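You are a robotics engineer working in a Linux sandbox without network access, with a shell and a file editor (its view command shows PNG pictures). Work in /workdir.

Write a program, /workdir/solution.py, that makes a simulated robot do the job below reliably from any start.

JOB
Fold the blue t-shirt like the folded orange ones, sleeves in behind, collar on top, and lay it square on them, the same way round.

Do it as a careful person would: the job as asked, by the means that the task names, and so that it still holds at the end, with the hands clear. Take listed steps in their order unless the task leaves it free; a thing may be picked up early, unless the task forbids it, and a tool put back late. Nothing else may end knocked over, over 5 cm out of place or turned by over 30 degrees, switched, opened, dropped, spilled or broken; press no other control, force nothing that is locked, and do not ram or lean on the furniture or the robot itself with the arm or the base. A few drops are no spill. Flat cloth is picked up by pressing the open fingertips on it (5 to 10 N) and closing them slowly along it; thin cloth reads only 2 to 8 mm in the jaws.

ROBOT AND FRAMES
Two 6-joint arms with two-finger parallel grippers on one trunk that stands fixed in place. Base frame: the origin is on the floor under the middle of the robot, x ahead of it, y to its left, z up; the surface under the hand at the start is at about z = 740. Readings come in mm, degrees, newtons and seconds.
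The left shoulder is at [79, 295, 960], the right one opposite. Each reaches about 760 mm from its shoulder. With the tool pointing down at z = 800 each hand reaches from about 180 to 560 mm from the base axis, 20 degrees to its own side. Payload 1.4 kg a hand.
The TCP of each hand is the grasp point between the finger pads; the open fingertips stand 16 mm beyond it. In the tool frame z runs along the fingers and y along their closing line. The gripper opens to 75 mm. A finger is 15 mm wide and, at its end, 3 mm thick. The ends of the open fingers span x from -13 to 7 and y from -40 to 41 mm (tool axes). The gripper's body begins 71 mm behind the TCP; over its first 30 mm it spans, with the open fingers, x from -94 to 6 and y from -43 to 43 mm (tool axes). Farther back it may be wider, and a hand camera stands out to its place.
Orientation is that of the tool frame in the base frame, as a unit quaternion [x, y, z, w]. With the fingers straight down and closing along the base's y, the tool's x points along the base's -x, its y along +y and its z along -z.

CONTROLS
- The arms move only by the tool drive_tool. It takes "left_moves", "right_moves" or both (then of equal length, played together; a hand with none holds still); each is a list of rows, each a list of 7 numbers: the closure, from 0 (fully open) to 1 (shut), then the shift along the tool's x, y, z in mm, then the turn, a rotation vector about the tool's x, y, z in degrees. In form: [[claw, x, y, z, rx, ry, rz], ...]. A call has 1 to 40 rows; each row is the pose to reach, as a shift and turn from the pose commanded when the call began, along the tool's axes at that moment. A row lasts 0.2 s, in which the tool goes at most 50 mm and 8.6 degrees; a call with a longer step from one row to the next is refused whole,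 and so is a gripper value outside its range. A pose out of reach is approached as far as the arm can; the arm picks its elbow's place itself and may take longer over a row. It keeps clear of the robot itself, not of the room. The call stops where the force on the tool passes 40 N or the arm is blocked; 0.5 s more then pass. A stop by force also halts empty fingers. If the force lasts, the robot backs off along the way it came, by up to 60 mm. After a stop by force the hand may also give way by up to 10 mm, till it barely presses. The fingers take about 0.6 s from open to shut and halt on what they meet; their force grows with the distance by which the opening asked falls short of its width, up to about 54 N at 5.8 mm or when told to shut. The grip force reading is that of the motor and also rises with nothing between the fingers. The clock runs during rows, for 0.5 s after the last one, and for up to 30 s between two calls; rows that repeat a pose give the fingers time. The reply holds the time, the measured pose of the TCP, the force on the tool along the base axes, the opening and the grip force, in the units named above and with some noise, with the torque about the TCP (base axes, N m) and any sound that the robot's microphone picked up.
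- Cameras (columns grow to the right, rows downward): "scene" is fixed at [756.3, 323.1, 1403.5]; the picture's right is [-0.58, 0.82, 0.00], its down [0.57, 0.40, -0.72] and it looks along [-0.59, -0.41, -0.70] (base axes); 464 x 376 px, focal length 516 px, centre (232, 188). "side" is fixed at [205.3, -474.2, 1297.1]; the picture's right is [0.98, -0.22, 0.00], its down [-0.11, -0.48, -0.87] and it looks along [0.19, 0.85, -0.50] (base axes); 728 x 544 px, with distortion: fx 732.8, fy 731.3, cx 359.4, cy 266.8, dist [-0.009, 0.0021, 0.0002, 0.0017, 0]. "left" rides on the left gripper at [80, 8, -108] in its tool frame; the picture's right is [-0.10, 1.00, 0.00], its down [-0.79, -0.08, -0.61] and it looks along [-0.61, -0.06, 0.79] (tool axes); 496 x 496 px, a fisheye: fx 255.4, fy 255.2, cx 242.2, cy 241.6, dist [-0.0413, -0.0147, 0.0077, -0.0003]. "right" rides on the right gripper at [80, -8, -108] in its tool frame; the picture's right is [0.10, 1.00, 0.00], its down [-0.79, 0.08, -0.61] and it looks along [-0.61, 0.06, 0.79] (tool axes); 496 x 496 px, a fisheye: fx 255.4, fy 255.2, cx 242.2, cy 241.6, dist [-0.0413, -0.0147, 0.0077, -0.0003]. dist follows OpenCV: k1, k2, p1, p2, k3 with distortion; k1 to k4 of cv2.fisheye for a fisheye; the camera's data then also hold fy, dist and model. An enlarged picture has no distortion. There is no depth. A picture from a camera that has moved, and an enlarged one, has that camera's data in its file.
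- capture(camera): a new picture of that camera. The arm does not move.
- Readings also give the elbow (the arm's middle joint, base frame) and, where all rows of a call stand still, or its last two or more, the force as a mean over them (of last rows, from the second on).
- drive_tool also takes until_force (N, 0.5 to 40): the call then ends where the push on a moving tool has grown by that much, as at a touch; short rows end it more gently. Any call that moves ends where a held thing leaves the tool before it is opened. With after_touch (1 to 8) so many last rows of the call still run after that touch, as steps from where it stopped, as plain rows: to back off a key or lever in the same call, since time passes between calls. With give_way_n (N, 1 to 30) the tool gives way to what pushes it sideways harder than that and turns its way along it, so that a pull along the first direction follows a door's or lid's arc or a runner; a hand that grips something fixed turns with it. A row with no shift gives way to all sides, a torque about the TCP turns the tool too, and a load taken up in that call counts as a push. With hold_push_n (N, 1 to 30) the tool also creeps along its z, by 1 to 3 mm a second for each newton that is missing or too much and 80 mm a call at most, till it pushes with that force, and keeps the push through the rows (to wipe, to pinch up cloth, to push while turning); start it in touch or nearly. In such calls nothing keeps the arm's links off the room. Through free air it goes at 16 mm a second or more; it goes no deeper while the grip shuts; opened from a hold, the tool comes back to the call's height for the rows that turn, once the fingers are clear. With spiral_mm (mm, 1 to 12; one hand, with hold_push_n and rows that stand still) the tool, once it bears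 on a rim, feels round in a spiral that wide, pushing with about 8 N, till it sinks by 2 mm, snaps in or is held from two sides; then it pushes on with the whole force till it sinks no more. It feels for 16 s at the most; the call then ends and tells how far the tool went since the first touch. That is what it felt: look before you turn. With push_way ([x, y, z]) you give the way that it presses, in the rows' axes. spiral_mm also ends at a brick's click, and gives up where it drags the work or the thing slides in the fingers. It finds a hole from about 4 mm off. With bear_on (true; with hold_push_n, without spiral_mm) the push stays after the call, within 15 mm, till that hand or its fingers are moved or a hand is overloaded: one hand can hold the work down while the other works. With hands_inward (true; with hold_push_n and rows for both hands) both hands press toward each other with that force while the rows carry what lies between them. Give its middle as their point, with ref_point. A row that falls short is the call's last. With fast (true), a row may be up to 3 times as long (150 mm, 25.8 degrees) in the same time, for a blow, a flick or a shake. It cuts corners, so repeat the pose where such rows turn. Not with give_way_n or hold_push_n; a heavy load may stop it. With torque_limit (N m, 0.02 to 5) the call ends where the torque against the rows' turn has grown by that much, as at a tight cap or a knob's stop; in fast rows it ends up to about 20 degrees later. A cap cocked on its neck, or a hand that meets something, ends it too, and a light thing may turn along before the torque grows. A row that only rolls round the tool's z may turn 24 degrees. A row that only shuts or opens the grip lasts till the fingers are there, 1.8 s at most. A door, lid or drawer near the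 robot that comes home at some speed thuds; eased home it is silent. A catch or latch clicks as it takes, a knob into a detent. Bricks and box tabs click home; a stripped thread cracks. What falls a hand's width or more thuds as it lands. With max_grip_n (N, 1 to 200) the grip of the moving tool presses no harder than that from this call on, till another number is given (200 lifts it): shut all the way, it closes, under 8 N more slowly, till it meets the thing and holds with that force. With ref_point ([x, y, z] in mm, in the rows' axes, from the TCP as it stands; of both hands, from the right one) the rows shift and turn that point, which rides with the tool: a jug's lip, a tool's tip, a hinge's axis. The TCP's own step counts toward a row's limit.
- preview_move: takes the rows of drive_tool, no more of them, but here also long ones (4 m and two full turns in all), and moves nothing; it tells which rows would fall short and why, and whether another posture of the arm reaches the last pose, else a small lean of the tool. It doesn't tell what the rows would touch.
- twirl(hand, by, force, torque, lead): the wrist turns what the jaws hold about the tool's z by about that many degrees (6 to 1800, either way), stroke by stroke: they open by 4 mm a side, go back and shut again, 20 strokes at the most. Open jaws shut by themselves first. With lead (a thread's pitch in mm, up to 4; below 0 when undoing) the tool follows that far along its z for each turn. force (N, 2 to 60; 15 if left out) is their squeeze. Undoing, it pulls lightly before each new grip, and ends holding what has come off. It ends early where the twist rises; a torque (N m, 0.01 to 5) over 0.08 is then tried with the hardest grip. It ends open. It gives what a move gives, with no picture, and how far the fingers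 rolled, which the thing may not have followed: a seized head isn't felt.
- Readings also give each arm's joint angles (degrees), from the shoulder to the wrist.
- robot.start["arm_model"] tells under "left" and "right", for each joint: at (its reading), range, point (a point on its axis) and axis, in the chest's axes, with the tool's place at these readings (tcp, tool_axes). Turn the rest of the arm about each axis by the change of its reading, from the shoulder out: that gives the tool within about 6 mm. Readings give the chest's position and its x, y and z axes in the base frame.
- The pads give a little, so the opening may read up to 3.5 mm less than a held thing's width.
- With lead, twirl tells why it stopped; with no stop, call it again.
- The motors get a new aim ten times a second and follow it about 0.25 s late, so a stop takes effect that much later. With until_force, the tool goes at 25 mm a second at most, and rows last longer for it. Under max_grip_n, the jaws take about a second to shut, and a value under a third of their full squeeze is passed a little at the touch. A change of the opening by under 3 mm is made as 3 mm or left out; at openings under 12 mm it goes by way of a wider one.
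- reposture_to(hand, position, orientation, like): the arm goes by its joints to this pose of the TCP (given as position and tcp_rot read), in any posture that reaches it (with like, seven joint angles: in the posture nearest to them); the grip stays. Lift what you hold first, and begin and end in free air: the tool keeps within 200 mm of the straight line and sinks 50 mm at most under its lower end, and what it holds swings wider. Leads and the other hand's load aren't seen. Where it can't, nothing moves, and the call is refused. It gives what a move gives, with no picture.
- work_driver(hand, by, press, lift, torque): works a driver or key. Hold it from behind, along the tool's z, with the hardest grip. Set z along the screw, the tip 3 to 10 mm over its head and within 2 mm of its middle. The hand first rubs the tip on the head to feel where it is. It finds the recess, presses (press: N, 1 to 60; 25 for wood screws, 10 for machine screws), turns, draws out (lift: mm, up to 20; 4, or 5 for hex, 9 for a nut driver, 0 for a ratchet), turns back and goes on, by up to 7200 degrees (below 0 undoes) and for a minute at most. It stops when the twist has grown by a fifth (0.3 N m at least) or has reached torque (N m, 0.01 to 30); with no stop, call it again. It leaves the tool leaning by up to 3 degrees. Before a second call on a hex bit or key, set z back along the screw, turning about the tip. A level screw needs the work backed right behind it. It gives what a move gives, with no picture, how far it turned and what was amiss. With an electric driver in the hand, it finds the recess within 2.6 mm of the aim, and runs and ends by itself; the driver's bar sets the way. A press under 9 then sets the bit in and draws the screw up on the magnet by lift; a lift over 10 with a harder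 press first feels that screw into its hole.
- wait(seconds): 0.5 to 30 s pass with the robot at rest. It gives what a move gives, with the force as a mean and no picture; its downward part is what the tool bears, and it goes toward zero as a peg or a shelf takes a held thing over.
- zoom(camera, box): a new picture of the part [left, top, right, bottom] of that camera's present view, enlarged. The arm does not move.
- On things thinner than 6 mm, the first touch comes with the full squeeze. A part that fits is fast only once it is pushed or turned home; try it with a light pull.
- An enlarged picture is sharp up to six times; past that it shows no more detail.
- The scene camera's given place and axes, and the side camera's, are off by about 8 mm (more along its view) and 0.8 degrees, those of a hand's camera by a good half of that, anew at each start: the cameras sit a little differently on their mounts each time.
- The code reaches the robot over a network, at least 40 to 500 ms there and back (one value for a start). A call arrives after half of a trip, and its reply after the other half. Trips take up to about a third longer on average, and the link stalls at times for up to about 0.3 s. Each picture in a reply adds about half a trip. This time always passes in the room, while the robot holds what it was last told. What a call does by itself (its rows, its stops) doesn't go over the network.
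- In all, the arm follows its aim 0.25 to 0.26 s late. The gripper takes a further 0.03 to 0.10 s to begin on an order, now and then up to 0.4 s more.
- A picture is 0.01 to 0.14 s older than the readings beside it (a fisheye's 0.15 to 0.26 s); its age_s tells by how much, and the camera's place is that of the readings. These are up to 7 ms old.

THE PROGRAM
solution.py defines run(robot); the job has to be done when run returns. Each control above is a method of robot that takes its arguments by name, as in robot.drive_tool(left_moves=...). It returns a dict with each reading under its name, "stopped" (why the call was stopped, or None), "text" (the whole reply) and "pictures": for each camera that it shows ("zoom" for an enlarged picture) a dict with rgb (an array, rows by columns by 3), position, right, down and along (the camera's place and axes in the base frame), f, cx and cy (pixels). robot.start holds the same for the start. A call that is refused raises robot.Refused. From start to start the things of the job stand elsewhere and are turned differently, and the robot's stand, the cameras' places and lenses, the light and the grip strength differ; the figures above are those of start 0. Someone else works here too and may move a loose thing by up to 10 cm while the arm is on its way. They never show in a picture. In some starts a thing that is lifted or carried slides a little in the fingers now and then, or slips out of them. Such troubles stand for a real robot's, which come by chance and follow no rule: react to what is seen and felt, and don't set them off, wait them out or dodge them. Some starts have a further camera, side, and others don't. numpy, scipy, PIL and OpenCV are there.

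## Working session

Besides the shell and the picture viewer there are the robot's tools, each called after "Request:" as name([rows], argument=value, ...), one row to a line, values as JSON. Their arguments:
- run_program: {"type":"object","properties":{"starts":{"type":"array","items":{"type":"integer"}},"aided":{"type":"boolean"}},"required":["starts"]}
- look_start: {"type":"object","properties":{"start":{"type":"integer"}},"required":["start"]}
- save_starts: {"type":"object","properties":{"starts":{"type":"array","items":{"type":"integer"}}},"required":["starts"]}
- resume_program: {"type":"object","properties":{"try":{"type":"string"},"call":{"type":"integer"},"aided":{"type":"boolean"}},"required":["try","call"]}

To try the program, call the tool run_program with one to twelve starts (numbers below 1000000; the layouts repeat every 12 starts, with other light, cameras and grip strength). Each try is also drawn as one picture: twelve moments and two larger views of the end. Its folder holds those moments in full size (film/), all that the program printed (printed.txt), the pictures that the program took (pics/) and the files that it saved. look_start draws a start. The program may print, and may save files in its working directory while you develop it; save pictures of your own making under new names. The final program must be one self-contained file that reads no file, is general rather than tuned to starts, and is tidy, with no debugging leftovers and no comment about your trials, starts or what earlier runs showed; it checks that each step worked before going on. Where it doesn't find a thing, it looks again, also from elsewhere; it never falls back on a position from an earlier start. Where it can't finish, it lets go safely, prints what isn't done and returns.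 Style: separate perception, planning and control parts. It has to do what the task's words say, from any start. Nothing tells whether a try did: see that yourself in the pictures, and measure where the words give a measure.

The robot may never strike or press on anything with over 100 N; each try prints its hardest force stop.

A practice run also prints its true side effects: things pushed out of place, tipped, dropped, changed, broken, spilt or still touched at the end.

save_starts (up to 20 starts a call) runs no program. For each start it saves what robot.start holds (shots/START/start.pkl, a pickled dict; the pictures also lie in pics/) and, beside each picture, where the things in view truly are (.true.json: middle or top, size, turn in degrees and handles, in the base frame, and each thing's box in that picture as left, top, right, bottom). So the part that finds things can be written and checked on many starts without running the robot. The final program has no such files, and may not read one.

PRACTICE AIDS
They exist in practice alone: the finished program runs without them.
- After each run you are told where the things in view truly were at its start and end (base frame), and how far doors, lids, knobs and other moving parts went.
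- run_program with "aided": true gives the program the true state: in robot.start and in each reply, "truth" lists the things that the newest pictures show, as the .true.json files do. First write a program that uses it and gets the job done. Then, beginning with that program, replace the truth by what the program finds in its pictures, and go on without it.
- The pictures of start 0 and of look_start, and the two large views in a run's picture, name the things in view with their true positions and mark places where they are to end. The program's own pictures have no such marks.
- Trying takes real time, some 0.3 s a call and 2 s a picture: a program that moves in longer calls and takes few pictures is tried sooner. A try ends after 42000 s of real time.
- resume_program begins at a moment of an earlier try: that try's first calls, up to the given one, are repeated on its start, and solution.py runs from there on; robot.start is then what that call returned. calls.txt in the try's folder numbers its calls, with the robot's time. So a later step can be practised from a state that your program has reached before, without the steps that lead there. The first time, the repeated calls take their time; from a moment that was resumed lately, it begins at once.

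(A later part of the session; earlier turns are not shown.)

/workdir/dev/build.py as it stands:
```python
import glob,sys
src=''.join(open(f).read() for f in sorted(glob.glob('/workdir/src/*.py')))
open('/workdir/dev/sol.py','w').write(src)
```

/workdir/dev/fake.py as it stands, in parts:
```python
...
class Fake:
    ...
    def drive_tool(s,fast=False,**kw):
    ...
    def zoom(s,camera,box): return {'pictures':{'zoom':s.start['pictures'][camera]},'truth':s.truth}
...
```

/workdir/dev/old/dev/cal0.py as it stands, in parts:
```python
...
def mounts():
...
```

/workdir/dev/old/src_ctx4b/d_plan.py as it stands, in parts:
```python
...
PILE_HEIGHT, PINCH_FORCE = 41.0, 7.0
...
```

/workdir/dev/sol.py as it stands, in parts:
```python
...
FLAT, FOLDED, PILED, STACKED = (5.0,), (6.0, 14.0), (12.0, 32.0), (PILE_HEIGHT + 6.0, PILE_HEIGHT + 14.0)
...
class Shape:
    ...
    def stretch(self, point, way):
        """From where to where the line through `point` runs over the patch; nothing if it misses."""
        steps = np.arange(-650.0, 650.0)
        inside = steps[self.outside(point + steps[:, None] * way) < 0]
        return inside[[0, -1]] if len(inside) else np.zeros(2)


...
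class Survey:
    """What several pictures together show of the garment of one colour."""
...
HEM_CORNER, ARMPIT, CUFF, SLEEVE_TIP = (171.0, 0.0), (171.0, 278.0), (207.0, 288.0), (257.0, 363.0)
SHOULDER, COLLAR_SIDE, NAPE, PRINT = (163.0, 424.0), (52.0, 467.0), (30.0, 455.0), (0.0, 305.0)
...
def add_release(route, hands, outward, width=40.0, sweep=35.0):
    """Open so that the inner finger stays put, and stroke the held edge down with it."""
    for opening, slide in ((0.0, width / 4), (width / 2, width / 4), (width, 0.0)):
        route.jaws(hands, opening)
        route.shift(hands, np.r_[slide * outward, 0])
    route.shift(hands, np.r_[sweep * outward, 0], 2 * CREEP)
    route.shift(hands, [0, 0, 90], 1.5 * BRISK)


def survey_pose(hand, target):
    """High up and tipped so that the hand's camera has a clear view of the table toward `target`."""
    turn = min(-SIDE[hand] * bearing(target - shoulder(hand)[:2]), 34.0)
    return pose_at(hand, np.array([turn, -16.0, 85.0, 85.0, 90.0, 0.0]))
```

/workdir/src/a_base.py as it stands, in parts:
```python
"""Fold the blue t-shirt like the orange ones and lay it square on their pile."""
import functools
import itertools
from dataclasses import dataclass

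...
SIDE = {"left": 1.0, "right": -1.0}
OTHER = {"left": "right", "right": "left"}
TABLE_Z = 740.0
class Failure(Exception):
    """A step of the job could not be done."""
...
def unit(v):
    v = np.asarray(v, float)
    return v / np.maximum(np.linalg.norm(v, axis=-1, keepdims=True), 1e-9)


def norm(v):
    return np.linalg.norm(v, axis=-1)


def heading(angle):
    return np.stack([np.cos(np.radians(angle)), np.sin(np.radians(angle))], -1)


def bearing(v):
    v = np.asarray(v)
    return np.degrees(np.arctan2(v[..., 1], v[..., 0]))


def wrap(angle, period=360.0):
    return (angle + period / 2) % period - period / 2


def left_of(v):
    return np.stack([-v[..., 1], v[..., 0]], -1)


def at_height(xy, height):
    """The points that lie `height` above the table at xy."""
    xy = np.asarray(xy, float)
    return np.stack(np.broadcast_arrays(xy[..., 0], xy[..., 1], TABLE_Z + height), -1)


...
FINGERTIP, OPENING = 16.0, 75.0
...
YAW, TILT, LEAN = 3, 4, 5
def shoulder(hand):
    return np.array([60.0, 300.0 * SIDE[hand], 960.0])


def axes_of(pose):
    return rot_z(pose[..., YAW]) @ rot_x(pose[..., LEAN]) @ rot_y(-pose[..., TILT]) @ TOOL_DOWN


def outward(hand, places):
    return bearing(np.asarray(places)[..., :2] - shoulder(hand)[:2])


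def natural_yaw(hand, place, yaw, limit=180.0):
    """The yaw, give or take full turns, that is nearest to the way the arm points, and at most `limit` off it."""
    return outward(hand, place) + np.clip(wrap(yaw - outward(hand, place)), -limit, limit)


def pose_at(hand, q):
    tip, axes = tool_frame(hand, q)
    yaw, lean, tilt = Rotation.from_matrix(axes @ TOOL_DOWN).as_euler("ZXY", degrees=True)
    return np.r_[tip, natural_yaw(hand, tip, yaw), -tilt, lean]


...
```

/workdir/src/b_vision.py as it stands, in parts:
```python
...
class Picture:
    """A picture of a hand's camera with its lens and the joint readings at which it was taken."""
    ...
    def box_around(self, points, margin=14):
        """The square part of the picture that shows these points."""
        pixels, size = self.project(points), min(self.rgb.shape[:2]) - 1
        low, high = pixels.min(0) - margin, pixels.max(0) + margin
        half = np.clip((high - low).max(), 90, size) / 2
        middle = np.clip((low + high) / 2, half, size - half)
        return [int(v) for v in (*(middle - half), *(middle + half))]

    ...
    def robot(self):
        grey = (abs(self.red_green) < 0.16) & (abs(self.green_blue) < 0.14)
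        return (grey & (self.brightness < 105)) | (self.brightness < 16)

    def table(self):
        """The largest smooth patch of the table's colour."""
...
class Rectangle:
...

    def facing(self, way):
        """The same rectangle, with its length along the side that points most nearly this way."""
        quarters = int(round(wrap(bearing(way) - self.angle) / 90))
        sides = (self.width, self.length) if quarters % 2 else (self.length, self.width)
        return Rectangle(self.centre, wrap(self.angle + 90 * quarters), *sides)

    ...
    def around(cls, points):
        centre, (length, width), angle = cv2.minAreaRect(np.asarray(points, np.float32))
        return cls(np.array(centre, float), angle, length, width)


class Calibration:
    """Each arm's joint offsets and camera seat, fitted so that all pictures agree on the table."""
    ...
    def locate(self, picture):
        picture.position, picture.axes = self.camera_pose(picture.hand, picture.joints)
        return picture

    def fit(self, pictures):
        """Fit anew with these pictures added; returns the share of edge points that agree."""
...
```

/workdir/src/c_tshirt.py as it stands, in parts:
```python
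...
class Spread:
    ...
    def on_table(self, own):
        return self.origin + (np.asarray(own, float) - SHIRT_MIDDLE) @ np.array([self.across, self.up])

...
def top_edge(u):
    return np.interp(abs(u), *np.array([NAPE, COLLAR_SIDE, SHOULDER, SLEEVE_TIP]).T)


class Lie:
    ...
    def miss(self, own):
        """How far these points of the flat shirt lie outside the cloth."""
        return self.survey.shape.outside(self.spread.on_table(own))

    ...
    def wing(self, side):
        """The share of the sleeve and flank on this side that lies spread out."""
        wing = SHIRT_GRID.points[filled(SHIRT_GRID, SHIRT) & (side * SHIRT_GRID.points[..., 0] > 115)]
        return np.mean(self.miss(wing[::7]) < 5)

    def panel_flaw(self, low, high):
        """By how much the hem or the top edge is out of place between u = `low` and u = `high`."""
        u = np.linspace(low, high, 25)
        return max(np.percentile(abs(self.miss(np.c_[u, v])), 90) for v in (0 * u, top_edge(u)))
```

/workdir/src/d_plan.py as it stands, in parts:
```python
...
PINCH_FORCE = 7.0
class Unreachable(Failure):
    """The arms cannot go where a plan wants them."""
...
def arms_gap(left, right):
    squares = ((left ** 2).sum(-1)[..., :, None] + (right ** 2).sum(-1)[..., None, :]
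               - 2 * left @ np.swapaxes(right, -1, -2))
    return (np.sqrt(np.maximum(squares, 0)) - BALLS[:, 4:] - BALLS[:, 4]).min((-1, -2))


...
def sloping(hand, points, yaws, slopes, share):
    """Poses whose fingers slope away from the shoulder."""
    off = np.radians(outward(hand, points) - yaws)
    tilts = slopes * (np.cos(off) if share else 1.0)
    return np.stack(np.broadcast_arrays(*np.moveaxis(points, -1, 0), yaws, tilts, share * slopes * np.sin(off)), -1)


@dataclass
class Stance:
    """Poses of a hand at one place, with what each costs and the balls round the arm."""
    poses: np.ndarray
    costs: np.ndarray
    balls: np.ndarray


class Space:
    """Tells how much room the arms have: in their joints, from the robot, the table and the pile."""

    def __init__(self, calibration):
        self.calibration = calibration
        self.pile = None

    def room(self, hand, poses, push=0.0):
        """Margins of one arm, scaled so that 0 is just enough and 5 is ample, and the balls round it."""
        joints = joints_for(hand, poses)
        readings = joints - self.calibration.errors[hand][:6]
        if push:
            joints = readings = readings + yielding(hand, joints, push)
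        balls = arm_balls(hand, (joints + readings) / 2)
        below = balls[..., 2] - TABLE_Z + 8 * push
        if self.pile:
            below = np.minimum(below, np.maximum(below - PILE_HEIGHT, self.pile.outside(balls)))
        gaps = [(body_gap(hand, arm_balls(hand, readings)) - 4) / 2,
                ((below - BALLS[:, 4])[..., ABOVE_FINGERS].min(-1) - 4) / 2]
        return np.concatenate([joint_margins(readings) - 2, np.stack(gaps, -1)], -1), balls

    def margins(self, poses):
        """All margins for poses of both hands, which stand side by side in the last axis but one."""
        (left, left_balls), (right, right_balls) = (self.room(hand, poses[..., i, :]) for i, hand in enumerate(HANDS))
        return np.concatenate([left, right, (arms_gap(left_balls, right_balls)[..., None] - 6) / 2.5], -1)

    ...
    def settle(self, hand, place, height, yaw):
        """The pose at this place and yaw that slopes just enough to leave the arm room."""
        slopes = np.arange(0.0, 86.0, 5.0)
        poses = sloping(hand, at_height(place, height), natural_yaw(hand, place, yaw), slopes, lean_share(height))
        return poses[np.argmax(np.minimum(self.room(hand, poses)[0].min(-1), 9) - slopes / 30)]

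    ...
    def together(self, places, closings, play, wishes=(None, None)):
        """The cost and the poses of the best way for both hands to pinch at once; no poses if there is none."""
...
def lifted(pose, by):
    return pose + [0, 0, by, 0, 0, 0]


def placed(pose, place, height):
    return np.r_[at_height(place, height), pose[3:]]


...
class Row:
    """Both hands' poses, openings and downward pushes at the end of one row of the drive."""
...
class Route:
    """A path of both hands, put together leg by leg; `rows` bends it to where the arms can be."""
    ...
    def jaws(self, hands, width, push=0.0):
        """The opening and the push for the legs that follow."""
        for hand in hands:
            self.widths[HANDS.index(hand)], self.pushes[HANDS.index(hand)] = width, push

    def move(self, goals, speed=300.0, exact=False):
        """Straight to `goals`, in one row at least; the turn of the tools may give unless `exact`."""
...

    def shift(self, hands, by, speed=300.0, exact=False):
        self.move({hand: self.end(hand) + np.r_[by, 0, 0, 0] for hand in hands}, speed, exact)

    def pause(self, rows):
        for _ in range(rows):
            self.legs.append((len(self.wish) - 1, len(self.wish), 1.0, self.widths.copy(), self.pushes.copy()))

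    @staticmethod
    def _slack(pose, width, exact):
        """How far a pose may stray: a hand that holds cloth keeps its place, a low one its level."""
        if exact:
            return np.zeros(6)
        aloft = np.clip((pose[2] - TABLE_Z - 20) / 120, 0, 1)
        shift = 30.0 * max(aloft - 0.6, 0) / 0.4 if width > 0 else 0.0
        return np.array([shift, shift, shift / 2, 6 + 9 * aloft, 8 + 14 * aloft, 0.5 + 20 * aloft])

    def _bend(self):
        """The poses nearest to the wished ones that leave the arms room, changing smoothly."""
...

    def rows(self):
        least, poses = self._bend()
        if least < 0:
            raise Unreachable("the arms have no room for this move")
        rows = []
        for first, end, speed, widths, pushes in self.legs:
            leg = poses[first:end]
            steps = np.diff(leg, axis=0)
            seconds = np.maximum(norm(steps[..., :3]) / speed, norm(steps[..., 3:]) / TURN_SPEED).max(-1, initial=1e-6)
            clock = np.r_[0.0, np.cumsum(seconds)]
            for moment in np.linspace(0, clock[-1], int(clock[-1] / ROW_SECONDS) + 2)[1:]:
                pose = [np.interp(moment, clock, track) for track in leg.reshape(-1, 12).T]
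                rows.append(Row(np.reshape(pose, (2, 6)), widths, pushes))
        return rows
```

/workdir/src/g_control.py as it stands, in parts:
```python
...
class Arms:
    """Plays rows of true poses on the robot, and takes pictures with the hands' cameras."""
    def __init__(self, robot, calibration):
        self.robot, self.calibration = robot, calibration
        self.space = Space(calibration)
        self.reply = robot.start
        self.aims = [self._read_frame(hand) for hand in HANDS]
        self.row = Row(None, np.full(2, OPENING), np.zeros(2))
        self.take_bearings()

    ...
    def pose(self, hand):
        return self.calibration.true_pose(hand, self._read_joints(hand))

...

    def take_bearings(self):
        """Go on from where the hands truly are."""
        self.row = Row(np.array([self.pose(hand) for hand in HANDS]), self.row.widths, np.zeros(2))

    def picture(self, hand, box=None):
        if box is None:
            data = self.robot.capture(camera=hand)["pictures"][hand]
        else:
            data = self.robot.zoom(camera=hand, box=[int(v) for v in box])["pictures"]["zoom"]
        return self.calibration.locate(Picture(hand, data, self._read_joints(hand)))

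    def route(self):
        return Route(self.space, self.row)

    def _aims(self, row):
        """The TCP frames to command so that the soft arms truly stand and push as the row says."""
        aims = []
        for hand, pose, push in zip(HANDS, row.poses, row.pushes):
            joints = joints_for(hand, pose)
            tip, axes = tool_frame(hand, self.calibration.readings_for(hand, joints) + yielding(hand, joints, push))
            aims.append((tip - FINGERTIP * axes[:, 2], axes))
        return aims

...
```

```bash
cd /workdir; python3 - <<'E'
p='src/b_vision.py';s=open(p).read()
a=s.index('@dataclass\nclass Rectangle');b=s.index('    def facing(self')
s=s[:a]+'''@dataclass
class Rectangle:
    """A level rectangle, or many of one size: `length` runs along `angle`, `width` across it."""
    centre: np.ndarray
    angle: float
    length: float
    width: float

    @property
    def along(self):
        return heading(self.angle)

    def point(self, along, across):
        return self.centre + along * self.along + across * left_of(self.along)

    def local(self, points):
        offsets = np.asarray(points)[..., :2] - self.centre
        return np.stack([(offsets * axis).sum(-1) for axis in (self.along, left_of(self.along))], -1)

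    def corners(self):
        return np.array([self.point(i * self.length / 2, j * self.width / 2)
                         for i, j in ((-1, -1), (1, -1), (1, 1), (-1, 1))])

    def outside(self, points):
        """How far points lie outside the rectangle; negative inside."""
        over = abs(self.local(points)) - [self.length / 2, self.width / 2]
        return norm(np.maximum(over, 0)) + np.minimum(over.max(-1), 0)

    def pick(self, index):
        return replace(self, centre=self.centre[index], angle=self.angle[index])

'''+s[b:]
open(p,'w').write(s)
p='src/a_base.py';s=open(p).read()
s=s.replace("from dataclasses import dataclass","from dataclasses import dataclass, replace")
open(p,'w').write(s)
p='src/g_control.py';s=open(p).read()
s=s.replace('''        self.row = Row(None, np.full(2, OPENING), np.zeros(2))
''','')
s=s.replace('''        self.row = Row(np.array([self.pose(hand) for hand in HANDS]), self.row.widths, np.zeros(2))
''','''        widths = np.array([min(self.opening(hand), OPENING) for hand in HANDS])
        self.row = Row(np.array([self.pose(hand) for hand in HANDS]), widths * (widths > 16), np.zeros(2))
''')
s=s.replace('''    def take_bearings(self):''','''    def holds_cloth(self, hand):
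        return 1.2 < self.opening(hand) < 16

    def take_bearings(self):''')
s=s.replace('''            data = self.robot.zoom(camera=hand, box=[int(v) for v in box])["pictures"]["zoom"]''','''            data = self.robot.zoom(camera=hand, box=box)["pictures"]["zoom"]''')
s=s.replace('''    def route(self):
        return Route(self.space, self.row)
''','''    @contextlib.contextmanager
    def route(self):
        """A route from where the hands are, to be filled with legs; it is played as the block ends."""
        route = Route(self.space, self.row)
        yield route
        self.play(route.rows())
''')
open(p,'w').write(s)
p='src/a_base.py';s=open(p).read()
s=s.replace("import functools\n","import contextlib\nimport functools\n")
open(p,'w').write(s)
E
cat > src/e_legs.py <<'E'


# ======================================================================================
# Planning: the legs of looking, pinching, carrying and letting go
# ======================================================================================

QUICK, BRISK, GENTLE, CREEP = 470.0, 235.0, 120.0, 47.0  # mm per second
WIDE, NARROW = 75.0, 55.0  # openings for pinching a corner and a fold
GRIP = NARROW / 2  # cloth that a pinch takes up on either side
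SWEEP = [(25, -15, 80, 85, 90, 0), (5, -10, 85, 80, 70, 35), (10, 30, 60, 72, 90, -35), (-10, 15, 95, 55, 110, 0),
         (-60, -14, 85, 85, 90, -15), (35, 5, 85, 78, 100, 20)]  # joint angles from which to see the whole table


def survey_pose(hand, target):
    """High up and tipped so that the hand's camera has a clear view of the table toward `target`."""
    turn = min(-SIDE[hand] * outward(hand, target), 34.0)
    return pose_at(hand, np.array([turn, -16.0, 85.0, 85.0, 90.0, 0.0]))


def overlook_pose(space, hand, target):
    """The pose from which the hand's camera sees all round `target` clear of the fingers, and most steeply."""
    way = outward(hand, target)
    radii, heights, tilts = (a.ravel() for a in np.meshgrid(np.arange(150, 620, 25), np.arange(180, 470, 40),
                                                            np.arange(0, 61, 10)))
    poses = sloping(hand, at_height(shoulder(hand)[:2] + radii[:, None] * heading(way), heights), way, tilts, 0)
    (seat, lens), axes = space.calibration.mounts[hand], axes_of(poses)
    rays = at_height(Rectangle(target, way, 350, 350).corners(), PILE_HEIGHT) - (poses[:, :3] + axes @ seat)[:, None]
    seen = rays @ axes @ lens
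    down = np.degrees(np.arctan2(seen[..., 1], seen[..., 2]))
    costs = (np.maximum(abs(down + 28) - 20, 0).max(1) + 10 * unit(rays.mean(1))[:, 2]
             + np.maximum(6 - space.room(hand, poses)[0].min(-1), 0) ** 2)
    return poses[costs.argmin()]


@dataclass
class Span:
    """The line between the hands, or many such: its middle, the way it faces, its length and the hands' yaws on it."""
    middle: np.ndarray
    angle: float
    gap: float
    yaws: tuple = (0.0, 0.0)
    limit: float = 105.0  # how far a hand's yaw follows the line, from the way its arm points

    @classmethod
    def between(cls, left, right):
        return cls((left + right) / 2, bearing(left - right) - 90, norm(left - right))

    @classmethod
    def held_by(cls, poses):
        span = cls.between(*(poses[hand][:2] for hand in HANDS))
        return replace(span, yaws=tuple(poses[hand][YAW] - span.angle for hand in HANDS))

    def place(self, hand, ahead=0.0):
        out = heading(self.angle)
        return self.middle + ahead * out + SIDE[hand] * self.gap / 2 * left_of(out)

    def moved(self, ahead=0.0, wider=0.0):
        return replace(self, middle=self.middle + ahead * heading(self.angle), gap=self.gap + wider)

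    def pick(self, index):
        return replace(self, middle=self.middle[index], angle=self.angle[index])

    def poses(self, space, height):
        return {hand: space.settle(hand, self.place(hand), height,
                                   natural_yaw(hand, self.place(hand), self.angle + yaw, self.limit))
                for hand, yaw in zip(HANDS, self.yaws)}


def add_pinch(route, poses, width, slide=(0.0, 0.0)):
    """Down onto the cloth with open jaws, press, and shut, sliding by `slide` to end at the poses."""
    slide = np.r_[slide, 0, 0, 0, 0]
    starts = {hand: pose - slide for hand, pose in poses.items()}
    route.jaws(poses, width)
    route.move({hand: lifted(pose, 100) for hand, pose in starts.items()}, QUICK)
    route.move({hand: lifted(pose, 30) for hand, pose in starts.items()}, BRISK)
    route.move(starts, CREEP, exact=True)
    for share in (0.5, 1.0):
        route.jaws(poses, width, share * PINCH_FORCE)
        route.pause(1)
    for step in range(5):
        route.jaws(poses, width * (1 - step / 4), PINCH_FORCE + 0.5 * (step % 2))
        route.move({hand: pose + slide * min(step + 1, 4) / 4 for hand, pose in starts.items()}, exact=True)
    route.pause(1)
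    route.jaws(poses, 0.0)


def add_pinches(route, poses, width, slide=(0.0, 0.0)):
    """Both hands pinch: at once where there is room for it, else the one that reaches over the other first."""
    if arms_gap(*(route.space.room(hand, poses[hand])[1] for hand in HANDS)) > 50:
        return add_pinch(route, poses, width, slide)
    near, far = sorted(HANDS, key=lambda hand: poses[hand][0])
    route.move({near: lifted(poses[near], 150) + [-20, 120 * SIDE[near], 0, 0, 0, 0], far: lifted(poses[far], 150)}, QUICK)
    for hand in (far, near):
        add_pinch(route, {hand: poses[hand]}, width, slide)


def add_carry(route, span, height, speed):
    """Lift what both hands have pinched and bring it to `span`, turning it on the way."""
    route.shift(HANDS, [0, 0, 80], BRISK)
    first, last = {hand: route.end(hand) for hand in HANDS}, span.poses(route.space, height)
    start, low = Span.held_by(first), first["left"][2] - TABLE_Z
    for share in np.linspace(0, 1, 6)[1:]:
        now = Span(start.middle + share * (span.middle - start.middle),
                   start.angle + share * wrap(span.angle - start.angle), start.gap + min(3 * share, 1) * (span.gap - start.gap))
        route.move({hand: route.space.settle(hand, now.place(hand), low + (height - low) * min(1.5 * share, 1),
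                                             first[hand][YAW] + share * (last[hand][YAW] - first[hand][YAW]))
                    for hand in HANDS}, speed)


def add_shakes(route, span, height, count=2):
    here = span.poses(route.space, height)
    for ahead in (55, -55) * count:
        route.move({hand: placed(here[hand], span.place(hand, ahead), height) for hand in HANDS}, 600.0)


def add_lay(route, span, travel, hang, rest):
    """Let the hanging cloth's end touch down `travel` ahead of `span`, draw it out from there and let go."""
    way = np.sign(travel)
    route.move(span.moved(travel).poses(route.space, hang + 40), 1.5 * BRISK)
    route.pause(2)
    for ahead, height, speed in ((travel, hang, 200), (travel - 80 * way, hang - 50, 200), (55 * way, 50, 215), (0, rest, GENTLE)):
        route.move(span.moved(ahead).poses(route.space, height), speed)
    add_release(route, HANDS, -way * heading(span.angle))


def add_tuck(route, span, way):
    """Raise the pinched fold toward the body, which lies `way` of it, till the wing hangs; then lay it on the wing."""
    for ahead, height, speed in ((23, 75, BRISK), (73, 140, BRISK), (148, 170, BRISK), (148, 170, 0), (148, 130, BRISK),
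                                 (48, 48, 190), (-2, 10, GENTLE)):
        if speed:
            route.move(span.moved(way * ahead, 6).poses(route.space, height), speed)
        else:
            route.pause(2)
    add_release(route, HANDS, -way * heading(span.angle))


def add_tow(route, hand, stops):
    """Draw the pinched edge through `stops`, each a place, a height and the way in which the edge then leads."""
    yaw = route.end(hand)[YAW] - stops[0][2]
    for place, height, way in stops[1:]:
        route.move({hand: route.space.settle(hand, place, height, natural_yaw(hand, place, yaw + way, 105))}, 140.0)
    add_release(route, [hand], heading(stops[-1][2]))


def add_release(route, hands, away, width=40.0, sweep=35.0):
    """Open so that the inner finger stays put, and stroke the held edge down with it."""
    for opening, slide in ((0.0, width / 4), (width / 2, width / 4), (width, 0.0)):
        route.jaws(hands, opening)
        route.shift(hands, np.r_[slide * away, 0])
    route.shift(hands, np.r_[sweep * away, 0], 2 * CREEP)
    route.shift(hands, [0, 0, 90], 1.5 * BRISK)
E
cat > src/f_steps.py <<'E'


# ======================================================================================
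# Planning: where to take hold of the shirt, and where to lay it
# ======================================================================================

# Distances of the two long folds from the shirt's middle. They close in toward the hem, which ends
# underneath and widens a little while it hangs.
HEM_FOLD, TOP_FOLD, SEAM = 94.0, 105.0, 152.0
FOLDED_LENGTH, INSET, SIDE_INSET = 241.0, 20.0, 16.0
STACK_LIFT, STACK_OVERSHOOT = 85.0, 10.0


@dataclass
class Hold:
    """Two spots by which to hang the shirt. In a lengthwise hold the first is on the hem."""
    kind: str
    cost: float
    spots: np.ndarray
    closings: tuple
    hang: float = 440.0
    body: np.ndarray = None  # in a lengthwise hold, the way from the held line to the shirt's middle
    slack: bool = True  # whether there may be cloth to pull out between the spots

    @property
    def lengthwise(self):
        return self.body is not None

    @property
    def width(self):
        return NARROW if self.lengthwise else WIDE


def lengthwise_holds(lie):
    """Along a fold line or a side seam: hung from these, the rest of the shirt falls straight."""
    for side, (hem, top) in itertools.product((1, -1), itertools.product((HEM_FOLD, SEAM), (TOP_FOLD, SEAM))):
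        ends, misses = lie.line(side * hem, side * top)
        way, on_fold = unit(ends[1] - ends[0]), SEAM not in (hem, top)
        if norm(ends[1] - ends[0]) > 280:
            cost = (0.0 if on_fold else 1.5) + np.maximum(misses - 8, 0).sum() / 18 + 3.5 * (1 - lie.wing(side))
            yield Hold("fold" if on_fold else "seam", cost, ends + np.outer([INSET, -INSET], way), (bearing(way) + 90,) * 2,
                       SLEEVE_TIP[0] + (hem + 3 * top) / 4 - 22, -side * lie.spread.across, misses.max() > 15 or not on_fold)


def corner_holds(lie):
    """By two of the shirt's own corners, which lets fall what is turned in at the other end."""
    hem, tip, shoulder_ = (HEM_CORNER, 135.0), (SLEEVE_TIP, 197.0), (SHOULDER, 240.0)
    collar_in, hem_in = lie.miss((0.0, 440.0)) > 15, lie.miss((0.0, 15.0)) > 15
    pairs = [("side", 4.2, 430, (hem, side), (tip, side)) for side in (1, -1)]
    pairs += [("hem", 4.0 if collar_in else 7.0, 450, (hem, 1), (hem, -1)),
              ("shoulders", 3.5 if hem_in else 4.5, 410, (shoulder_, 1), (shoulder_, -1)),
              ("sleeves", 5.5, 370, (tip, 1), (tip, -1))]
    for kind, cost, hang, *ends in pairs:
        tips = np.array([np.multiply(point, [side, 1]) for (point, _), side in ends])
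        inward = np.array([heading(way) * [side, 1] for (_, way), side in ends])
        spots = lie.spread.on_table(tips + 28 * inward)
        if lie.survey.shape.outside(spots).max() < -4:
            yield Hold(kind, cost + np.maximum(lie.miss(tips) - 10, 0).sum() / 15, spots,
                       tuple(bearing(spots - lie.spread.on_table(tips)) + 90), hang)


def outline_holds(survey, laid):
    """By two corners of the outline. What hung lowest, or juts out sharply, is likely a corner of the shirt."""
    corners = survey.corners()
    tips = np.array([corner.tip for corner in corners])
    worth = np.clip((np.array([corner.sharpness for corner in corners]) - 50) / 90, 0, 1)
    depth = abs((tips - laid.middle) @ heading(laid.angle)) if laid else np.zeros(len(tips))
    worth = np.maximum(worth, 1.3 * (depth / max(depth.max(), 120)) ** 4)
    for i, j in itertools.combinations(range(len(corners)), 2):
        apart, same_line = norm(tips[i] - tips[j]), laid is not None and max(depth[i], depth[j]) < 90
        if apart > 130:
            yield Hold("outline", 9.0 - worth[i] - worth[j] - min(apart, 420) / 200 + 2.0 * same_line,
                       np.array([corners[k].tip + 28 * corners[k].inward for k in (i, j)]),
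                       tuple(bearing(corners[k].inward) + 90 for k in (i, j)))


def second_fold(lie):
    """The spots and the way to the body for the second long fold, if the first is made and the rest lies well."""
    if not (lie.known and lie.survey.face_up):
        return None
    side, heights = max((1, -1), key=lie.wing), np.linspace(40, 400, 10)
    edge = np.array([lie.survey.shape.stretch(lie.spread.on_table((0, v)), -side * lie.spread.across)[1] for v in heights])
    line = np.polyfit(heights, edge, 1)
    hem, top = np.polyval(line, [0, top_edge(TOP_FOLD)])
    ends, misses = lie.line(side * (2 * HEM_FOLD - hem), side * (2 * TOP_FOLD - top))
    flaws = [abs(edge - np.polyval(line, heights)).max() / 14, abs(hem - HEM_FOLD) / 28, abs(top - TOP_FOLD) / 18,
             lie.panel_flaw(-side * 75, side * 115) / 18, misses.max() / 22, (1 - lie.wing(side)) / 0.35]
    if max(flaws) > 1:
        return None
    return ends + np.outer([INSET, -INSET], unit(ends[1] - ends[0])), -side * lie.spread.across


def trailed(way, pull, distance, box):
    """Which way a garment's edge leads once it has been drawn so far in the direction `pull`."""
    arm = box.length / 2 - GRIP / 2
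    pivot = arm + (box.length ** 2 + box.width ** 2) / (13 * arm)
    return pull + 2 * np.degrees(np.arctan(np.tan(np.radians(wrap(way - pull)) / 2) * np.exp(-distance / pivot)))


def leading_with(box, turn):
    """The box as it is towed: its length runs toward the edge that lies `turn` (quarter turns, in degrees) from its top."""
    sides = (box.width, box.length) if turn % 180 else (box.length, box.width)
    return Rectangle(box.centre, box.angle + turn, *sides)


def cheapest(costs, extra, limit=200):
    """The index at which the costs, with an `extra` cost that is dear to reckon, are least, and that total."""
    best = (int(np.argmin(costs)), np.inf)
    for index in np.argsort(costs)[:limit]:
        if costs[index] >= best[1]:
            break
        best = min(best, (index, costs[index] + extra(index)), key=lambda found: found[1])
    return best


@dataclass
class Lay:
    """Where the hands end when they lay the cloth, and how far ahead of that they begin."""
    span: Span
    travel: float
    cost: float


@dataclass
class Tow:
    """One hand's pinch on an edge, and the stops through which it draws it."""
    hand: str
    pose: np.ndarray
    stops: list


class Planner:
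    """Chooses poses and places so that each step is in reach and leaves the next one in reach."""

    def __init__(self, space):
        self.space, self.table = space, space.calibration.table
        self.reach = functools.lru_cache(None)(functools.partial(Reach, Space(space.calibration)))
        self._halving_cost = functools.lru_cache(None)(self._halving_cost)

    @staticmethod
    def _spans(gap, turns, step):
        angle, x, y = (a.ravel() for a in np.meshgrid(turns, np.arange(80.0, 720, step), np.arange(-640.0, 641, step)))
        return Span(np.c_[x, y], angle, gap)

    def _overhang(self, points, margin=10.0):
        return (np.maximum(self.table.outside(points) + margin, 0) / 50) ** 2

    def _crowding(self, boxes, margin=25.0):
        pile = self.space.pile
        gap = np.minimum(pile.outside(boxes.corners()).min(0), boxes.outside(pile.corners()[:, None]).min(0))
        return (np.maximum(margin - np.minimum(gap, pile.outside(boxes.centre)), 0) / 16) ** 2

    def _lay_costs(self, spans, trail, hang, yaws):
        """For each span, the cost and the travel of laying there; `yaws` gives a hand's choice of yaws at a place."""
        def cost(height, ahead):
            return sum(self.reach(height).cost(hand, place, *yaws(hand, place))
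                       for hand in HANDS for place in [spans.place(hand, trail * ahead)])

        travels = hang + np.array([25.0, 0, -25, -55, -90, -130])
        starts = np.array([cost(50 * round(hang / 50 + 0.4), travel) + (max(hang + 25 - travel, 0) / 55) ** 2 for travel in travels])
        cloth = Rectangle(spans.moved(trail * 0.37 * hang).middle, spans.angle, 0.84 * hang, spans.gap + 30)
        swept = Rectangle(spans.moved(trail * (hang / 2 - 35)).middle, spans.angle, hang + 70, spans.gap + 50)
        costs = cost(12, 0) + cost(12, -55) + starts.min(0) + self._overhang(cloth.corners()).sum(0) + self._crowding(swept)
        return costs, trail * travels[starts.argmin(0)]

    def _pinch_costs(self, spans, *closings):
        return sum(self.reach(0).cost(hand, place, *(closing + turn for closing in closings for turn in (90, -90)))
                   + 4 * self._overhang(place, 25) for hand in HANDS for place in [spans.place(hand)])

    def lay(self, hold, gap, trail, collar=None):
        """Where to lay the held shirt; with `collar`, the hand at that end, this makes the first long fold."""
        spans = self._spans(gap, np.arange(-60.0, 61, 5), 20)
        if hold.lengthwise:
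            costs, travels = self._lay_costs(spans, trail, hold.hang, lambda *_: (spans.angle + 90, spans.angle - 90))
            beyond = hold.hang - SLEEVE_TIP[0] + TOP_FOLD - (15 if collar else 0)
            costs += self._pinch_costs(spans.moved(trail * beyond, 425 - gap), spans.angle)
        else:
            costs, travels = self._lay_costs(spans, trail, hold.hang, lambda hand, place: [outward(hand, place)])
            costs += 0.3 * self._pinch_costs(spans.moved(trail * 300, 400 - gap), *(spans.angle + np.c_[[0, 45, 90, 135]]))
        if collar:
            middles, ups = spans.moved(trail * (TOP_FOLD - GRIP)).middle, spans.angle + 90 * SIDE[collar]
            index, cost = cheapest(costs, lambda i: min(self.halving_cost(middles[i], ups[i]), 4.0), 1500)
        else:
            index, cost = costs.argmin(), costs.min()
        return Lay(spans.pick(index), travels[index], cost)

    def spreading(self, lie, holds, start):
        """The first of these holds that is in reach: it, the poses that pinch it, its lay, and the hand at the collar
        if this makes the first long fold."""
        for hold in holds:
            for cost, poses, lay, collar in sorted(self._ways_to_hold(hold, lie.survey.face_up), key=lambda way: way[0]):
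                route = Route(self.space, start)
                add_pinches(route, poses, hold.width)
                add_carry(route, lay.span.moved(0.45 * lay.travel), hold.hang + 70, QUICK)
                add_lay(route, lay.span, lay.travel, hold.hang, 12)
                if route.possible():
                    return hold, poses, lay, collar
        raise Unreachable("no hold on the shirt is in reach")

    def _ways_to_hold(self, hold, face_up):
        play = 20 if hold.lengthwise else 60
        for order in ([0, 1], [1, 0]):
            spots, closings = hold.spots[order], np.array(hold.closings)[order]
            span = Span.between(*spots)
            if abs(wrap(span.angle)) > 125 or not self.space.together(spots, closings, play)[1]:
                continue
            trail, collar = 1, None
            if hold.lengthwise:
                trail = np.sign(hold.body @ heading(span.angle)) * (1 if face_up else -1)
                collar = HANDS[order.index(1)] if hold.kind == "fold" and face_up else None
            lay = self.lay(hold, max(span.gap + 8, 400), trail, collar)
            turn = wrap(lay.span.angle - span.angle)
            wishes = [outward(hand, lay.span.place(hand, min(lay.travel / 2, 0))) for hand in HANDS]
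            if hold.lengthwise:
                wishes = [wish + wrap(lay.span.angle + 90 - wish, 180) for wish in wishes]
            cost, poses = self.space.together(spots, closings, play, np.array(wishes) - turn)
            if poses:
                lay.span = replace(lay.span, gap=span.gap + 8, yaws=Span.held_by(poses).yaws, limit=105 if hold.lengthwise else 50)
                yield cost + lay.cost + abs(turn) / 90, poses, lay, collar

    def tucking(self, spots, body):
        """The poses that pinch the second long fold, and which way of their span the body lies."""
        ways = [self.space.together(spots[order] + GRIP * body, [bearing(body)] * 2, 20) for order in ([0, 1], [1, 0])
                if abs(wrap(Span.between(*spots[order]).angle)) < 110]
        _, poses = min(ways, key=lambda way: way[0])
        if not poses:
            raise Unreachable("the second long fold is out of reach")
        return poses, np.sign(body @ heading(Span.held_by(poses).angle))

    def halving_poses(self, span):
        places = [span.place(hand) for hand in HANDS]
        if self.table.outside(places).max() > -20:
            return np.inf, None
        return self.space.together(places, [span.angle] * 2, 20)

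    def halving_cost(self, middle, up):
        """The cost of pinching across a strip at `middle`, with some room for it lying a little elsewhere."""
        return self._halving_cost(*np.round(middle / 20).astype(int).tolist(), int(round(wrap(up) / 5)))

    def _halving_cost(self, x, y, up):
        return self.halving_poses(Span(20.0 * np.array([x, y]), 5.0 * up, HEM_FOLD + TOP_FOLD - 2 * SIDE_INSET - 10))[0]

    def packet_lay(self, held, width):
        """Where to lay the shirt that hangs by its middle, so that it can be drawn onto the pile from there."""
        spans = replace(self._spans(held.gap - 8, np.arange(-100.0, 101, 5), 20), yaws=held.yaws)
        yaws = dict(zip(HANDS, held.yaws))
        costs, travels = self._lay_costs(spans, 1, FOLDED_LENGTH - GRIP, lambda hand, place: [
            natural_yaw(hand, place, spans.angle + yaws[hand], spans.limit)])
        for hand in HANDS:
            off = wrap(spans.angle + yaws[hand] - outward(hand, spans.place(hand)))
            costs += (np.maximum(abs(off) - spans.limit, 0) / 25) ** 2
        packets = Rectangle(spans.moved(FOLDED_LENGTH / 2 - GRIP).middle, spans.angle, FOLDED_LENGTH, width)
        near = np.nonzero(costs < costs.min() + 8)[0]
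        costs = costs[near] + np.minimum(self.stacking_cost(packets.pick(near)), 6)

        def tightness(index):
            poses = spans.pick(near[index]).poses(self.space, 15)
            return max(8 - self.space.margins(np.array([poses[hand] for hand in HANDS])).min(), 0) ** 2 / 16

        index, cost = cheapest(costs, tightness, 400)
        return Lay(spans.pick(near[index]), travels[near[index]], cost)

    def _stackings(self, packets):
        """The ways to draw packets onto the pile by a side: the cost, the hand and the stops of each."""
        for turn in (90, -90):
            box, goal = leading_with(packets, turn), leading_with(self.space.pile, turn)
            hitch, end = box.point(box.length / 2 - GRIP, 0), goal.point(box.length / 2 - GRIP + STACK_OVERSHOOT, 0)
            reach = {hand: self.reach(0).cost(hand, hitch, box.angle + 90, box.angle - 90) + self.reach(55).cost(
                hand, end + 55 * goal.along, *(goal.angle + np.array([[75], [105], [-75], [-105]]))) for hand in HANDS}
            room = (np.maximum(self.space.pile.outside(hitch) * -1 + 130, 0) / 25) ** 2 + 4 * self._overhang(hitch, 40)
            for aside in np.arange(-90.0, 91, 10):
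                bend = end - 160 * goal.along + aside * left_of(goal.along)
                stops, slip = [(hitch, box.angle)], 0.0
                for place in (bend, end):
                    pull, (last, way) = bearing(place - stops[-1][0]), stops[-1]
                    slip = np.maximum(slip, abs(wrap(pull - way)))
                    stops.append((place, trailed(way, pull, norm(place - last), box)))
                cost = room + (slip / 35) ** 2 + (wrap(stops[-1][1] - goal.angle) / 2.5) ** 2 + norm(bend - hitch) / 500
                for hand in HANDS:
                    yield cost + reach[hand], hand, stops

    def stacking_cost(self, packets):
        return np.min([cost for cost, _, _ in self._stackings(packets)], 0)

    def stacking(self, packet):
        """The tow that takes the packet up onto the pile, its leading corners lifted clear of the pile's edge."""
        _, hand, stops = min(self._stackings(replace(packet, centre=packet.centre[None])), key=lambda way: way[0][0])
        places, ways = np.vstack([place for place, _ in stops]), np.unwrap(np.hstack([way for _, way in stops]), period=360)
        marks = np.r_[0.0, np.cumsum(norm(np.diff(places, axis=0)))]
        run = np.unique(np.r_[0, 30, 70, marks[1:], marks[-1] - 130, marks[-1] - 60])
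        heights = np.interp(run, [0, 30, 70, marks[-1] - 130, marks[-1] - 60, marks[-1]],
                            [0, 45, STACK_LIFT, STACK_LIFT, PILE_HEIGHT + 22, PILE_HEIGHT + 14])
        path = np.stack([np.interp(run, marks, track) for track in places.T], 1)
        return self._tow(hand, list(zip(path, heights, np.interp(run, marks, ways))))

    def haul(self, garment, edges, next_cost):
        """The straight tow along the table, by one of these edges, that leaves the garment best for the next step."""
        options = []
        for turn in edges:
            box = leading_with(garment, turn)
            arm = box.length / 2 - GRIP
            hitch = box.point(arm, 0)
            off, distance = (a.ravel() for a in np.meshgrid(np.arange(-90.0, 91, 7.5), np.arange(30.0, 451, 30)))
            costs = distance / 300 + (off / 60) ** 2
            for share in (0.5, 1.0):
                end = hitch + share * distance[:, None] * heading(box.angle + off)
                way = trailed(box.angle, box.angle + off, share * distance, box)
                moved = Rectangle(end - arm * heading(way), way, box.length, box.width)
                costs += self._crowding(moved) / 2 + self._overhang(moved.corners(), -40).sum(0) / 4
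            for hand in HANDS:
                reach = (self.reach(0).cost(hand, hitch[None], box.angle + 90, box.angle - 90)
                         + self.reach(12).cost(hand, end + 55 * heading(way), *(way + np.array([[60], [90], [120], [-60], [-90], [-120]]))))
                index, cost = cheapest(costs + reach, lambda i: next_cost(leading_with(moved.pick(i), -turn)))
                options.append((cost, hand, hitch, box.angle, off[index], distance[index], box))
        cost, hand, hitch, way, off, distance, box = min(options, key=lambda option: option[0])
        if cost == np.inf:
            raise Unreachable("the shirt cannot be drawn to where both hands reach it")
        return self._tow(hand, [(hitch + run * heading(way + off), 16.0, trailed(way, way + off, run, box))
                                for run in distance * np.array([0, 0.1, 0.4, 0.7, 1])])

    def _tow(self, hand, stops):
        (hitch, _, way), (end, _, last_way) = stops[0], stops[-1]
        wish = outward(hand, (hitch + end) / 2) - wrap(last_way - way) / 2
        stance = self.space.stance(hand, hitch, way, 20, wish + wrap(way + 90 - wish, 180))
        if not len(stance.costs):
            raise Unreachable("the edge of the shirt is out of reach")
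        return Tow(hand, stance.poses[0], stops)
E
python3 - <<'E'
p='/workdir/src/d_plan.py';s=open(p).read()
s=s.replace('''    def rows(self):
''','''    def possible(self):
        return self._bend()[0] > 0.5

    def rows(self):
''')
open(p,'w').write(s)
E
cat > src/h_job.py <<'E'


# ======================================================================================
# The job. Each step looks whether the one before it worked, acts, and names the step that follows.
# ======================================================================================

MAX_STEPS = 22


class Job:
    def __init__(self, robot):
        self.calibration = Calibration(robot.start)
        self.arms = Arms(robot, self.calibration)
        self.space = self.arms.space
        self.planner = self.whereabouts = self.laid = None
        self.kinds = []

    def do(self):
        self.get_bearings()
        step, failures = self.spread, 0
        for _ in range(MAX_STEPS):
            try:
                step, failures = step(), 0
            except Failure as trouble:
                print(f"{step.__name__}: {trouble}")
                self.set_down()
                failures += 1
                if failures > 1:
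                    step = self.spread
            if step is None:
                return
        raise Failure("the shirt is not folded and stacked")

    # ---- Looking ----

    def take_pictures(self, poses):
        with self.arms.route() as route:
            route.move(poses, QUICK)
            route.pause(2)
        return [self.arms.picture(hand) for hand in HANDS]

    def sweep(self):
        return [picture for joints in SWEEP
                for picture in self.take_pictures({hand: pose_at(hand, np.array(joints, float)) for hand in HANDS})]

    def search(self, colour, heights, pictures=None):
        """Roughly where the garment of this colour is, from the picture of a sweep that shows the most of it."""
        surveys = [Survey([picture], self.calibration.table, colour, heights) for picture in pictures or self.sweep()]
        found = [survey for survey in surveys if survey.found]
        if not found:
            raise Failure(f"nothing {colour.__name__} is on the table")
        return np.median([survey.centre for survey in found], axis=0)

    def get_bearings(self):
        pictures = self.sweep()
        if self.calibration.fit(pictures) < 0.6 and self.calibration.fit(self.sweep()) < 0.4:
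            raise Failure("the table's edges are not clear")
        self.arms.take_bearings()
        pictures = [self.calibration.locate(picture) for picture in pictures]
        self.whereabouts = self.search(Picture.blue, FLAT, pictures)
        self.look_at_pile(self.search(Picture.orange, PILED, pictures))

    def survey(self, poses, colour, heights):
        pictures = self.take_pictures(poses)
        survey = Survey(pictures, self.calibration.table, colour, heights)
        if survey.found:
            outline = at_height(survey.outline, heights[-1])
            pictures += [self.arms.picture(picture.hand, picture.box_around(outline)) for picture in pictures]
            survey = Survey(pictures, self.calibration.table, colour, heights)
        return survey

    def overlook(self, place):
        near = min(HANDS, key=lambda hand: norm(place - shoulder(hand)[:2]))
        return {near: overlook_pose(self.space, near, place), OTHER[near]: survey_pose(OTHER[near], place)}

    def look_at_pile(self, place):
        for _ in range(3):
            survey = self.survey(self.overlook(place), Picture.orange, PILED)
            if survey.found and survey.face_up and not survey.cut_off:
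                known = self.space.pile
                self.space.pile = Rectangle.around(survey.outline).facing(survey.centre - survey.print_centre)
                if not known or norm(known.centre - self.space.pile.centre) > 20:
                    self.planner = Planner(self.space)
                return
            place = survey.centre if survey.found else self.search(Picture.orange, PILED)
        raise Failure("the pile of orange shirts was not found")

    def look_at_shirt(self, heights=FLAT):
        for attempt in range(3):
            poses = self.overlook(self.whereabouts) if attempt == 1 or heights == STACKED else {
                hand: survey_pose(hand, self.whereabouts) for hand in HANDS}
            survey = self.survey(poses, Picture.blue, heights)
            self.whereabouts = survey.centre if survey.found else self.search(Picture.blue, FLAT)
            if survey.found and (attempt == 2 or not survey.cut_off):
                return survey
        raise Failure("the blue shirt was not found")

    # ---- Handling ----

    def pinch(self, poses, width, slide=(0.0, 0.0)):
        with self.arms.route() as route:
            (add_pinches if len(poses) > 1 else add_pinch)(route, poses, width, slide)
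        if not all(self.arms.holds_cloth(hand) for hand in poses):
            raise Failure("a pinch came up empty")

    def pull_taut(self, span, height):
        """Spread the hands till they lag behind their aim; returns the length of the cloth between them."""
        gap = span.gap
        while span.gap - gap < 24 and span.gap < 600:
            span = span.moved(wider=55)
            try:
                with self.arms.route() as route:
                    route.move(span.poses(self.space, height), BRISK)
                    route.pause(1)
            except Unreachable:
                break
            gap = norm(self.arms.pose("left")[:3] - self.arms.pose("right")[:3])
        return gap - 8

    def tow(self, tow):
        self.pinch({tow.hand: tow.pose}, NARROW, -(GRIP - 3) * heading(tow.stops[0][2]))
        with self.arms.route() as route:
            add_tow(route, tow.hand, tow.stops)
        self.whereabouts = tow.stops[-1][0] - 100 * heading(tow.stops[-1][2])

    def set_down(self):
        """After a mishap: lay on the table whatever still hangs from a hand, open the jaws and lift them."""
        for _ in range(3):
            self.arms.take_bearings()
            holding = [hand for hand in HANDS if self.arms.holds_cloth(hand) and self.arms.pose(hand)[2] > TABLE_Z + 100]
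            try:
                with self.arms.route() as route:
                    route.jaws([hand for hand in HANDS if hand not in holding], OPENING)
                    route.pause(2)
                    if holding:
                        add_lowering(route, holding[-1], self.planner.home)
                        self.whereabouts = self.planner.home.span.moved(150).middle
                    route.move({hand: lifted(route.end(hand), max(TABLE_Z + 130 - route.end(hand)[2], 0)) for hand in HANDS}, BRISK)
                return
            except Failure as trouble:
                print(f"letting go: {trouble}")
        self.arms.open_jaws()

    # ---- Steps ----

    def spread(self, survey=None):
        """Hang the shirt from both hands, shake it and lay it out; from a fold line, this makes the first long fold."""
        lie = Lie(survey or self.look_at_shirt())
        holds = list(outline_holds(lie.survey, self.laid))
        if lie.known:
            holds += [*lengthwise_holds(lie), *corner_holds(lie)]
        holds.sort(key=lambda hold: hold.cost + 0.5 * self.kinds[-4:].count(hold.kind) * (hold.kind != "outline"))
        hold, poses, lay, collar = self.planner.spreading(lie, holds, self.arms.row)
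        self.kinds.append(hold.kind)
        self.laid = None
        self.pinch(poses, hold.width)
        hanging, height = lay.span.moved(0.45 * lay.travel, -12), hold.hang + 70
        with self.arms.route() as route:
            add_carry(route, hanging, height, QUICK)
        if hold.slack:
            hanging = replace(hanging, gap=self.pull_taut(hanging, height) - 10)
            found = self.planner.lay(hold, hanging.gap + 10, np.sign(lay.travel), collar)
            lay = replace(found, span=replace(found.span, yaws=lay.span.yaws, limit=lay.span.limit))
        with self.arms.route() as route:
            route.move(hanging.poses(self.space, height), BRISK)
            add_shakes(route, hanging, height)
            add_lay(route, lay.span, lay.travel, hold.hang, 8 if hold.lengthwise else 13)
        self.laid, self.whereabouts = lay.span, lay.span.moved(0.45 * lay.travel).middle
        return self.tuck if collar else self.spread

    def tuck(self):
        """Fold the second side in behind, which leaves a strip."""
        survey = self.look_at_shirt()
        fold = second_fold(Lie(survey))
        if fold is None:
            return self.spread(survey)
        poses, way = self.planner.tucking(*fold)
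        self.laid = None
        self.pinch(poses, NARROW, GRIP * fold[1])
        with self.arms.route() as route:
            add_tuck(route, Span.held_by(poses), way)
        return self.halve

    def halve(self):
        """Lift the strip by its middle and lay it with the lower half underneath."""
        survey = self.look_at_shirt(FOLDED)
        strip = survey.face_up and survey.box(survey.print_centre - survey.centre)
        if not strip or not is_neat(survey, strip, (440, 505), (170, 232), 18):
            return self.spread(survey)
        middle = strip.point(strip.local(survey.outline)[:, 0].max() - FOLDED_LENGTH, 0)
        across = left_of(strip.along)
        edges = survey.shape.stretch(middle, across) + [SIDE_INSET, -SIDE_INSET]
        cost, poses = self.planner.halving_poses(Span.between(*(middle + edges[::-1, None] * across)))
        if cost > 6:
            self.tow(self.planner.haul(strip, (0, 180), lambda moved: self.planner.halving_cost(moved.centre, moved.angle)))
            return self.halve
        lay = self.planner.packet_lay(Span.held_by(poses), strip.width + 15)
        hang = FOLDED_LENGTH - GRIP
        self.pinch(poses, NARROW)
        with self.arms.route() as route:
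            add_carry(route, lay.span.moved(lay.travel), hang + 40, BRISK)
            add_lay(route, lay.span, lay.travel, hang, 15)
        self.whereabouts = lay.span.moved(hang / 2).middle
        return self.stack

    def stack(self):
        """Draw the folded shirt up onto the pile."""
        self.look_at_pile(self.space.pile.centre)
        survey = self.look_at_shirt(FOLDED)
        packet = survey.face_up and survey.box(survey.centre - survey.print_centre)
        if not packet or not is_neat(survey, packet, (205, 280), (175, 260), 30):
            return self.spread(survey)
        cost = lambda moved: self.planner.stacking_cost(replace(moved, centre=moved.centre[None]))[0]
        if cost(packet) > 6:
            self.tow(self.planner.haul(packet, (90, -90, 180), cost))
            return self.stack
        self.tow(self.planner.stacking(packet))
        return self.inspect

    def inspect(self):
        self.whereabouts = self.space.pile.centre
        self.look_at_shirt(STACKED)


def is_neat(survey, box, lengths, widths, ragged):
    return (lengths[0] < box.length < lengths[1] and widths[0] < box.width < widths[1]
            and box.outside(survey.outline).max() < ragged)


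def run(robot):
    job = Job(robot)
    try:
        job.do()
        print("The blue shirt lies folded on the pile.")
    except (Failure, robot.Refused) as trouble:
        job.set_down()
        print(f"Not done: {trouble}")
E
cat >> src/e_legs.py <<'E'


def add_lowering(route, hand, lay):
    """One hand, alone with the hanging shirt, draws it down onto the table."""
    route.jaws([OTHER[hand]], OPENING)
    route.move({OTHER[hand]: survey_pose(OTHER[hand], shoulder(OTHER[hand])[:2] + heading(15 * SIDE[OTHER[hand]]))}, QUICK)
    span = replace(lay.span, gap=150.0)
    for share, height, speed in ((0.6, 480, BRISK), (0.8, 420, BRISK), (0.2, 60, BRISK), (0.1, 25, GENTLE)):
        place = span.place(hand, share * lay.travel)
        route.move({hand: route.space.settle(hand, place, height, natural_yaw(hand, place, route.end(hand)[YAW], 45))}, speed)
    route.jaws([hand], OPENING)
    route.pause(2)
E
python3 - <<'E'
p='/workdir/src/f_steps.py';s=open(p).read()
s=s.replace('''    @staticmethod
    def _spans(''','''    @functools.cached_property
    def home(self):
        """A good place to lay the shirt, however it is held."""
        return self.lay(Hold("any", 0.0, None, None), 400.0, 1)

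    @staticmethod
    def _spans(''')
open(p,'w').write(s)
p='/workdir/src/g_control.py';s=open(p).read()
s=s.replace('''    def _aims(self, row):''','''    def open_jaws(self):
        self.reply = self.robot.drive_tool(left_moves=[[0.0] * 7] * 3, right_moves=[[0.0] * 7] * 3)
        self.take_bearings()

    def _aims(self, row):''')
open(p,'w').write(s)
E
python3 dev/build.py; python3 -c "import sys;sys.path.insert(0,'dev');import sol"; python3 --version
```

```text
Python 3.13.15
```

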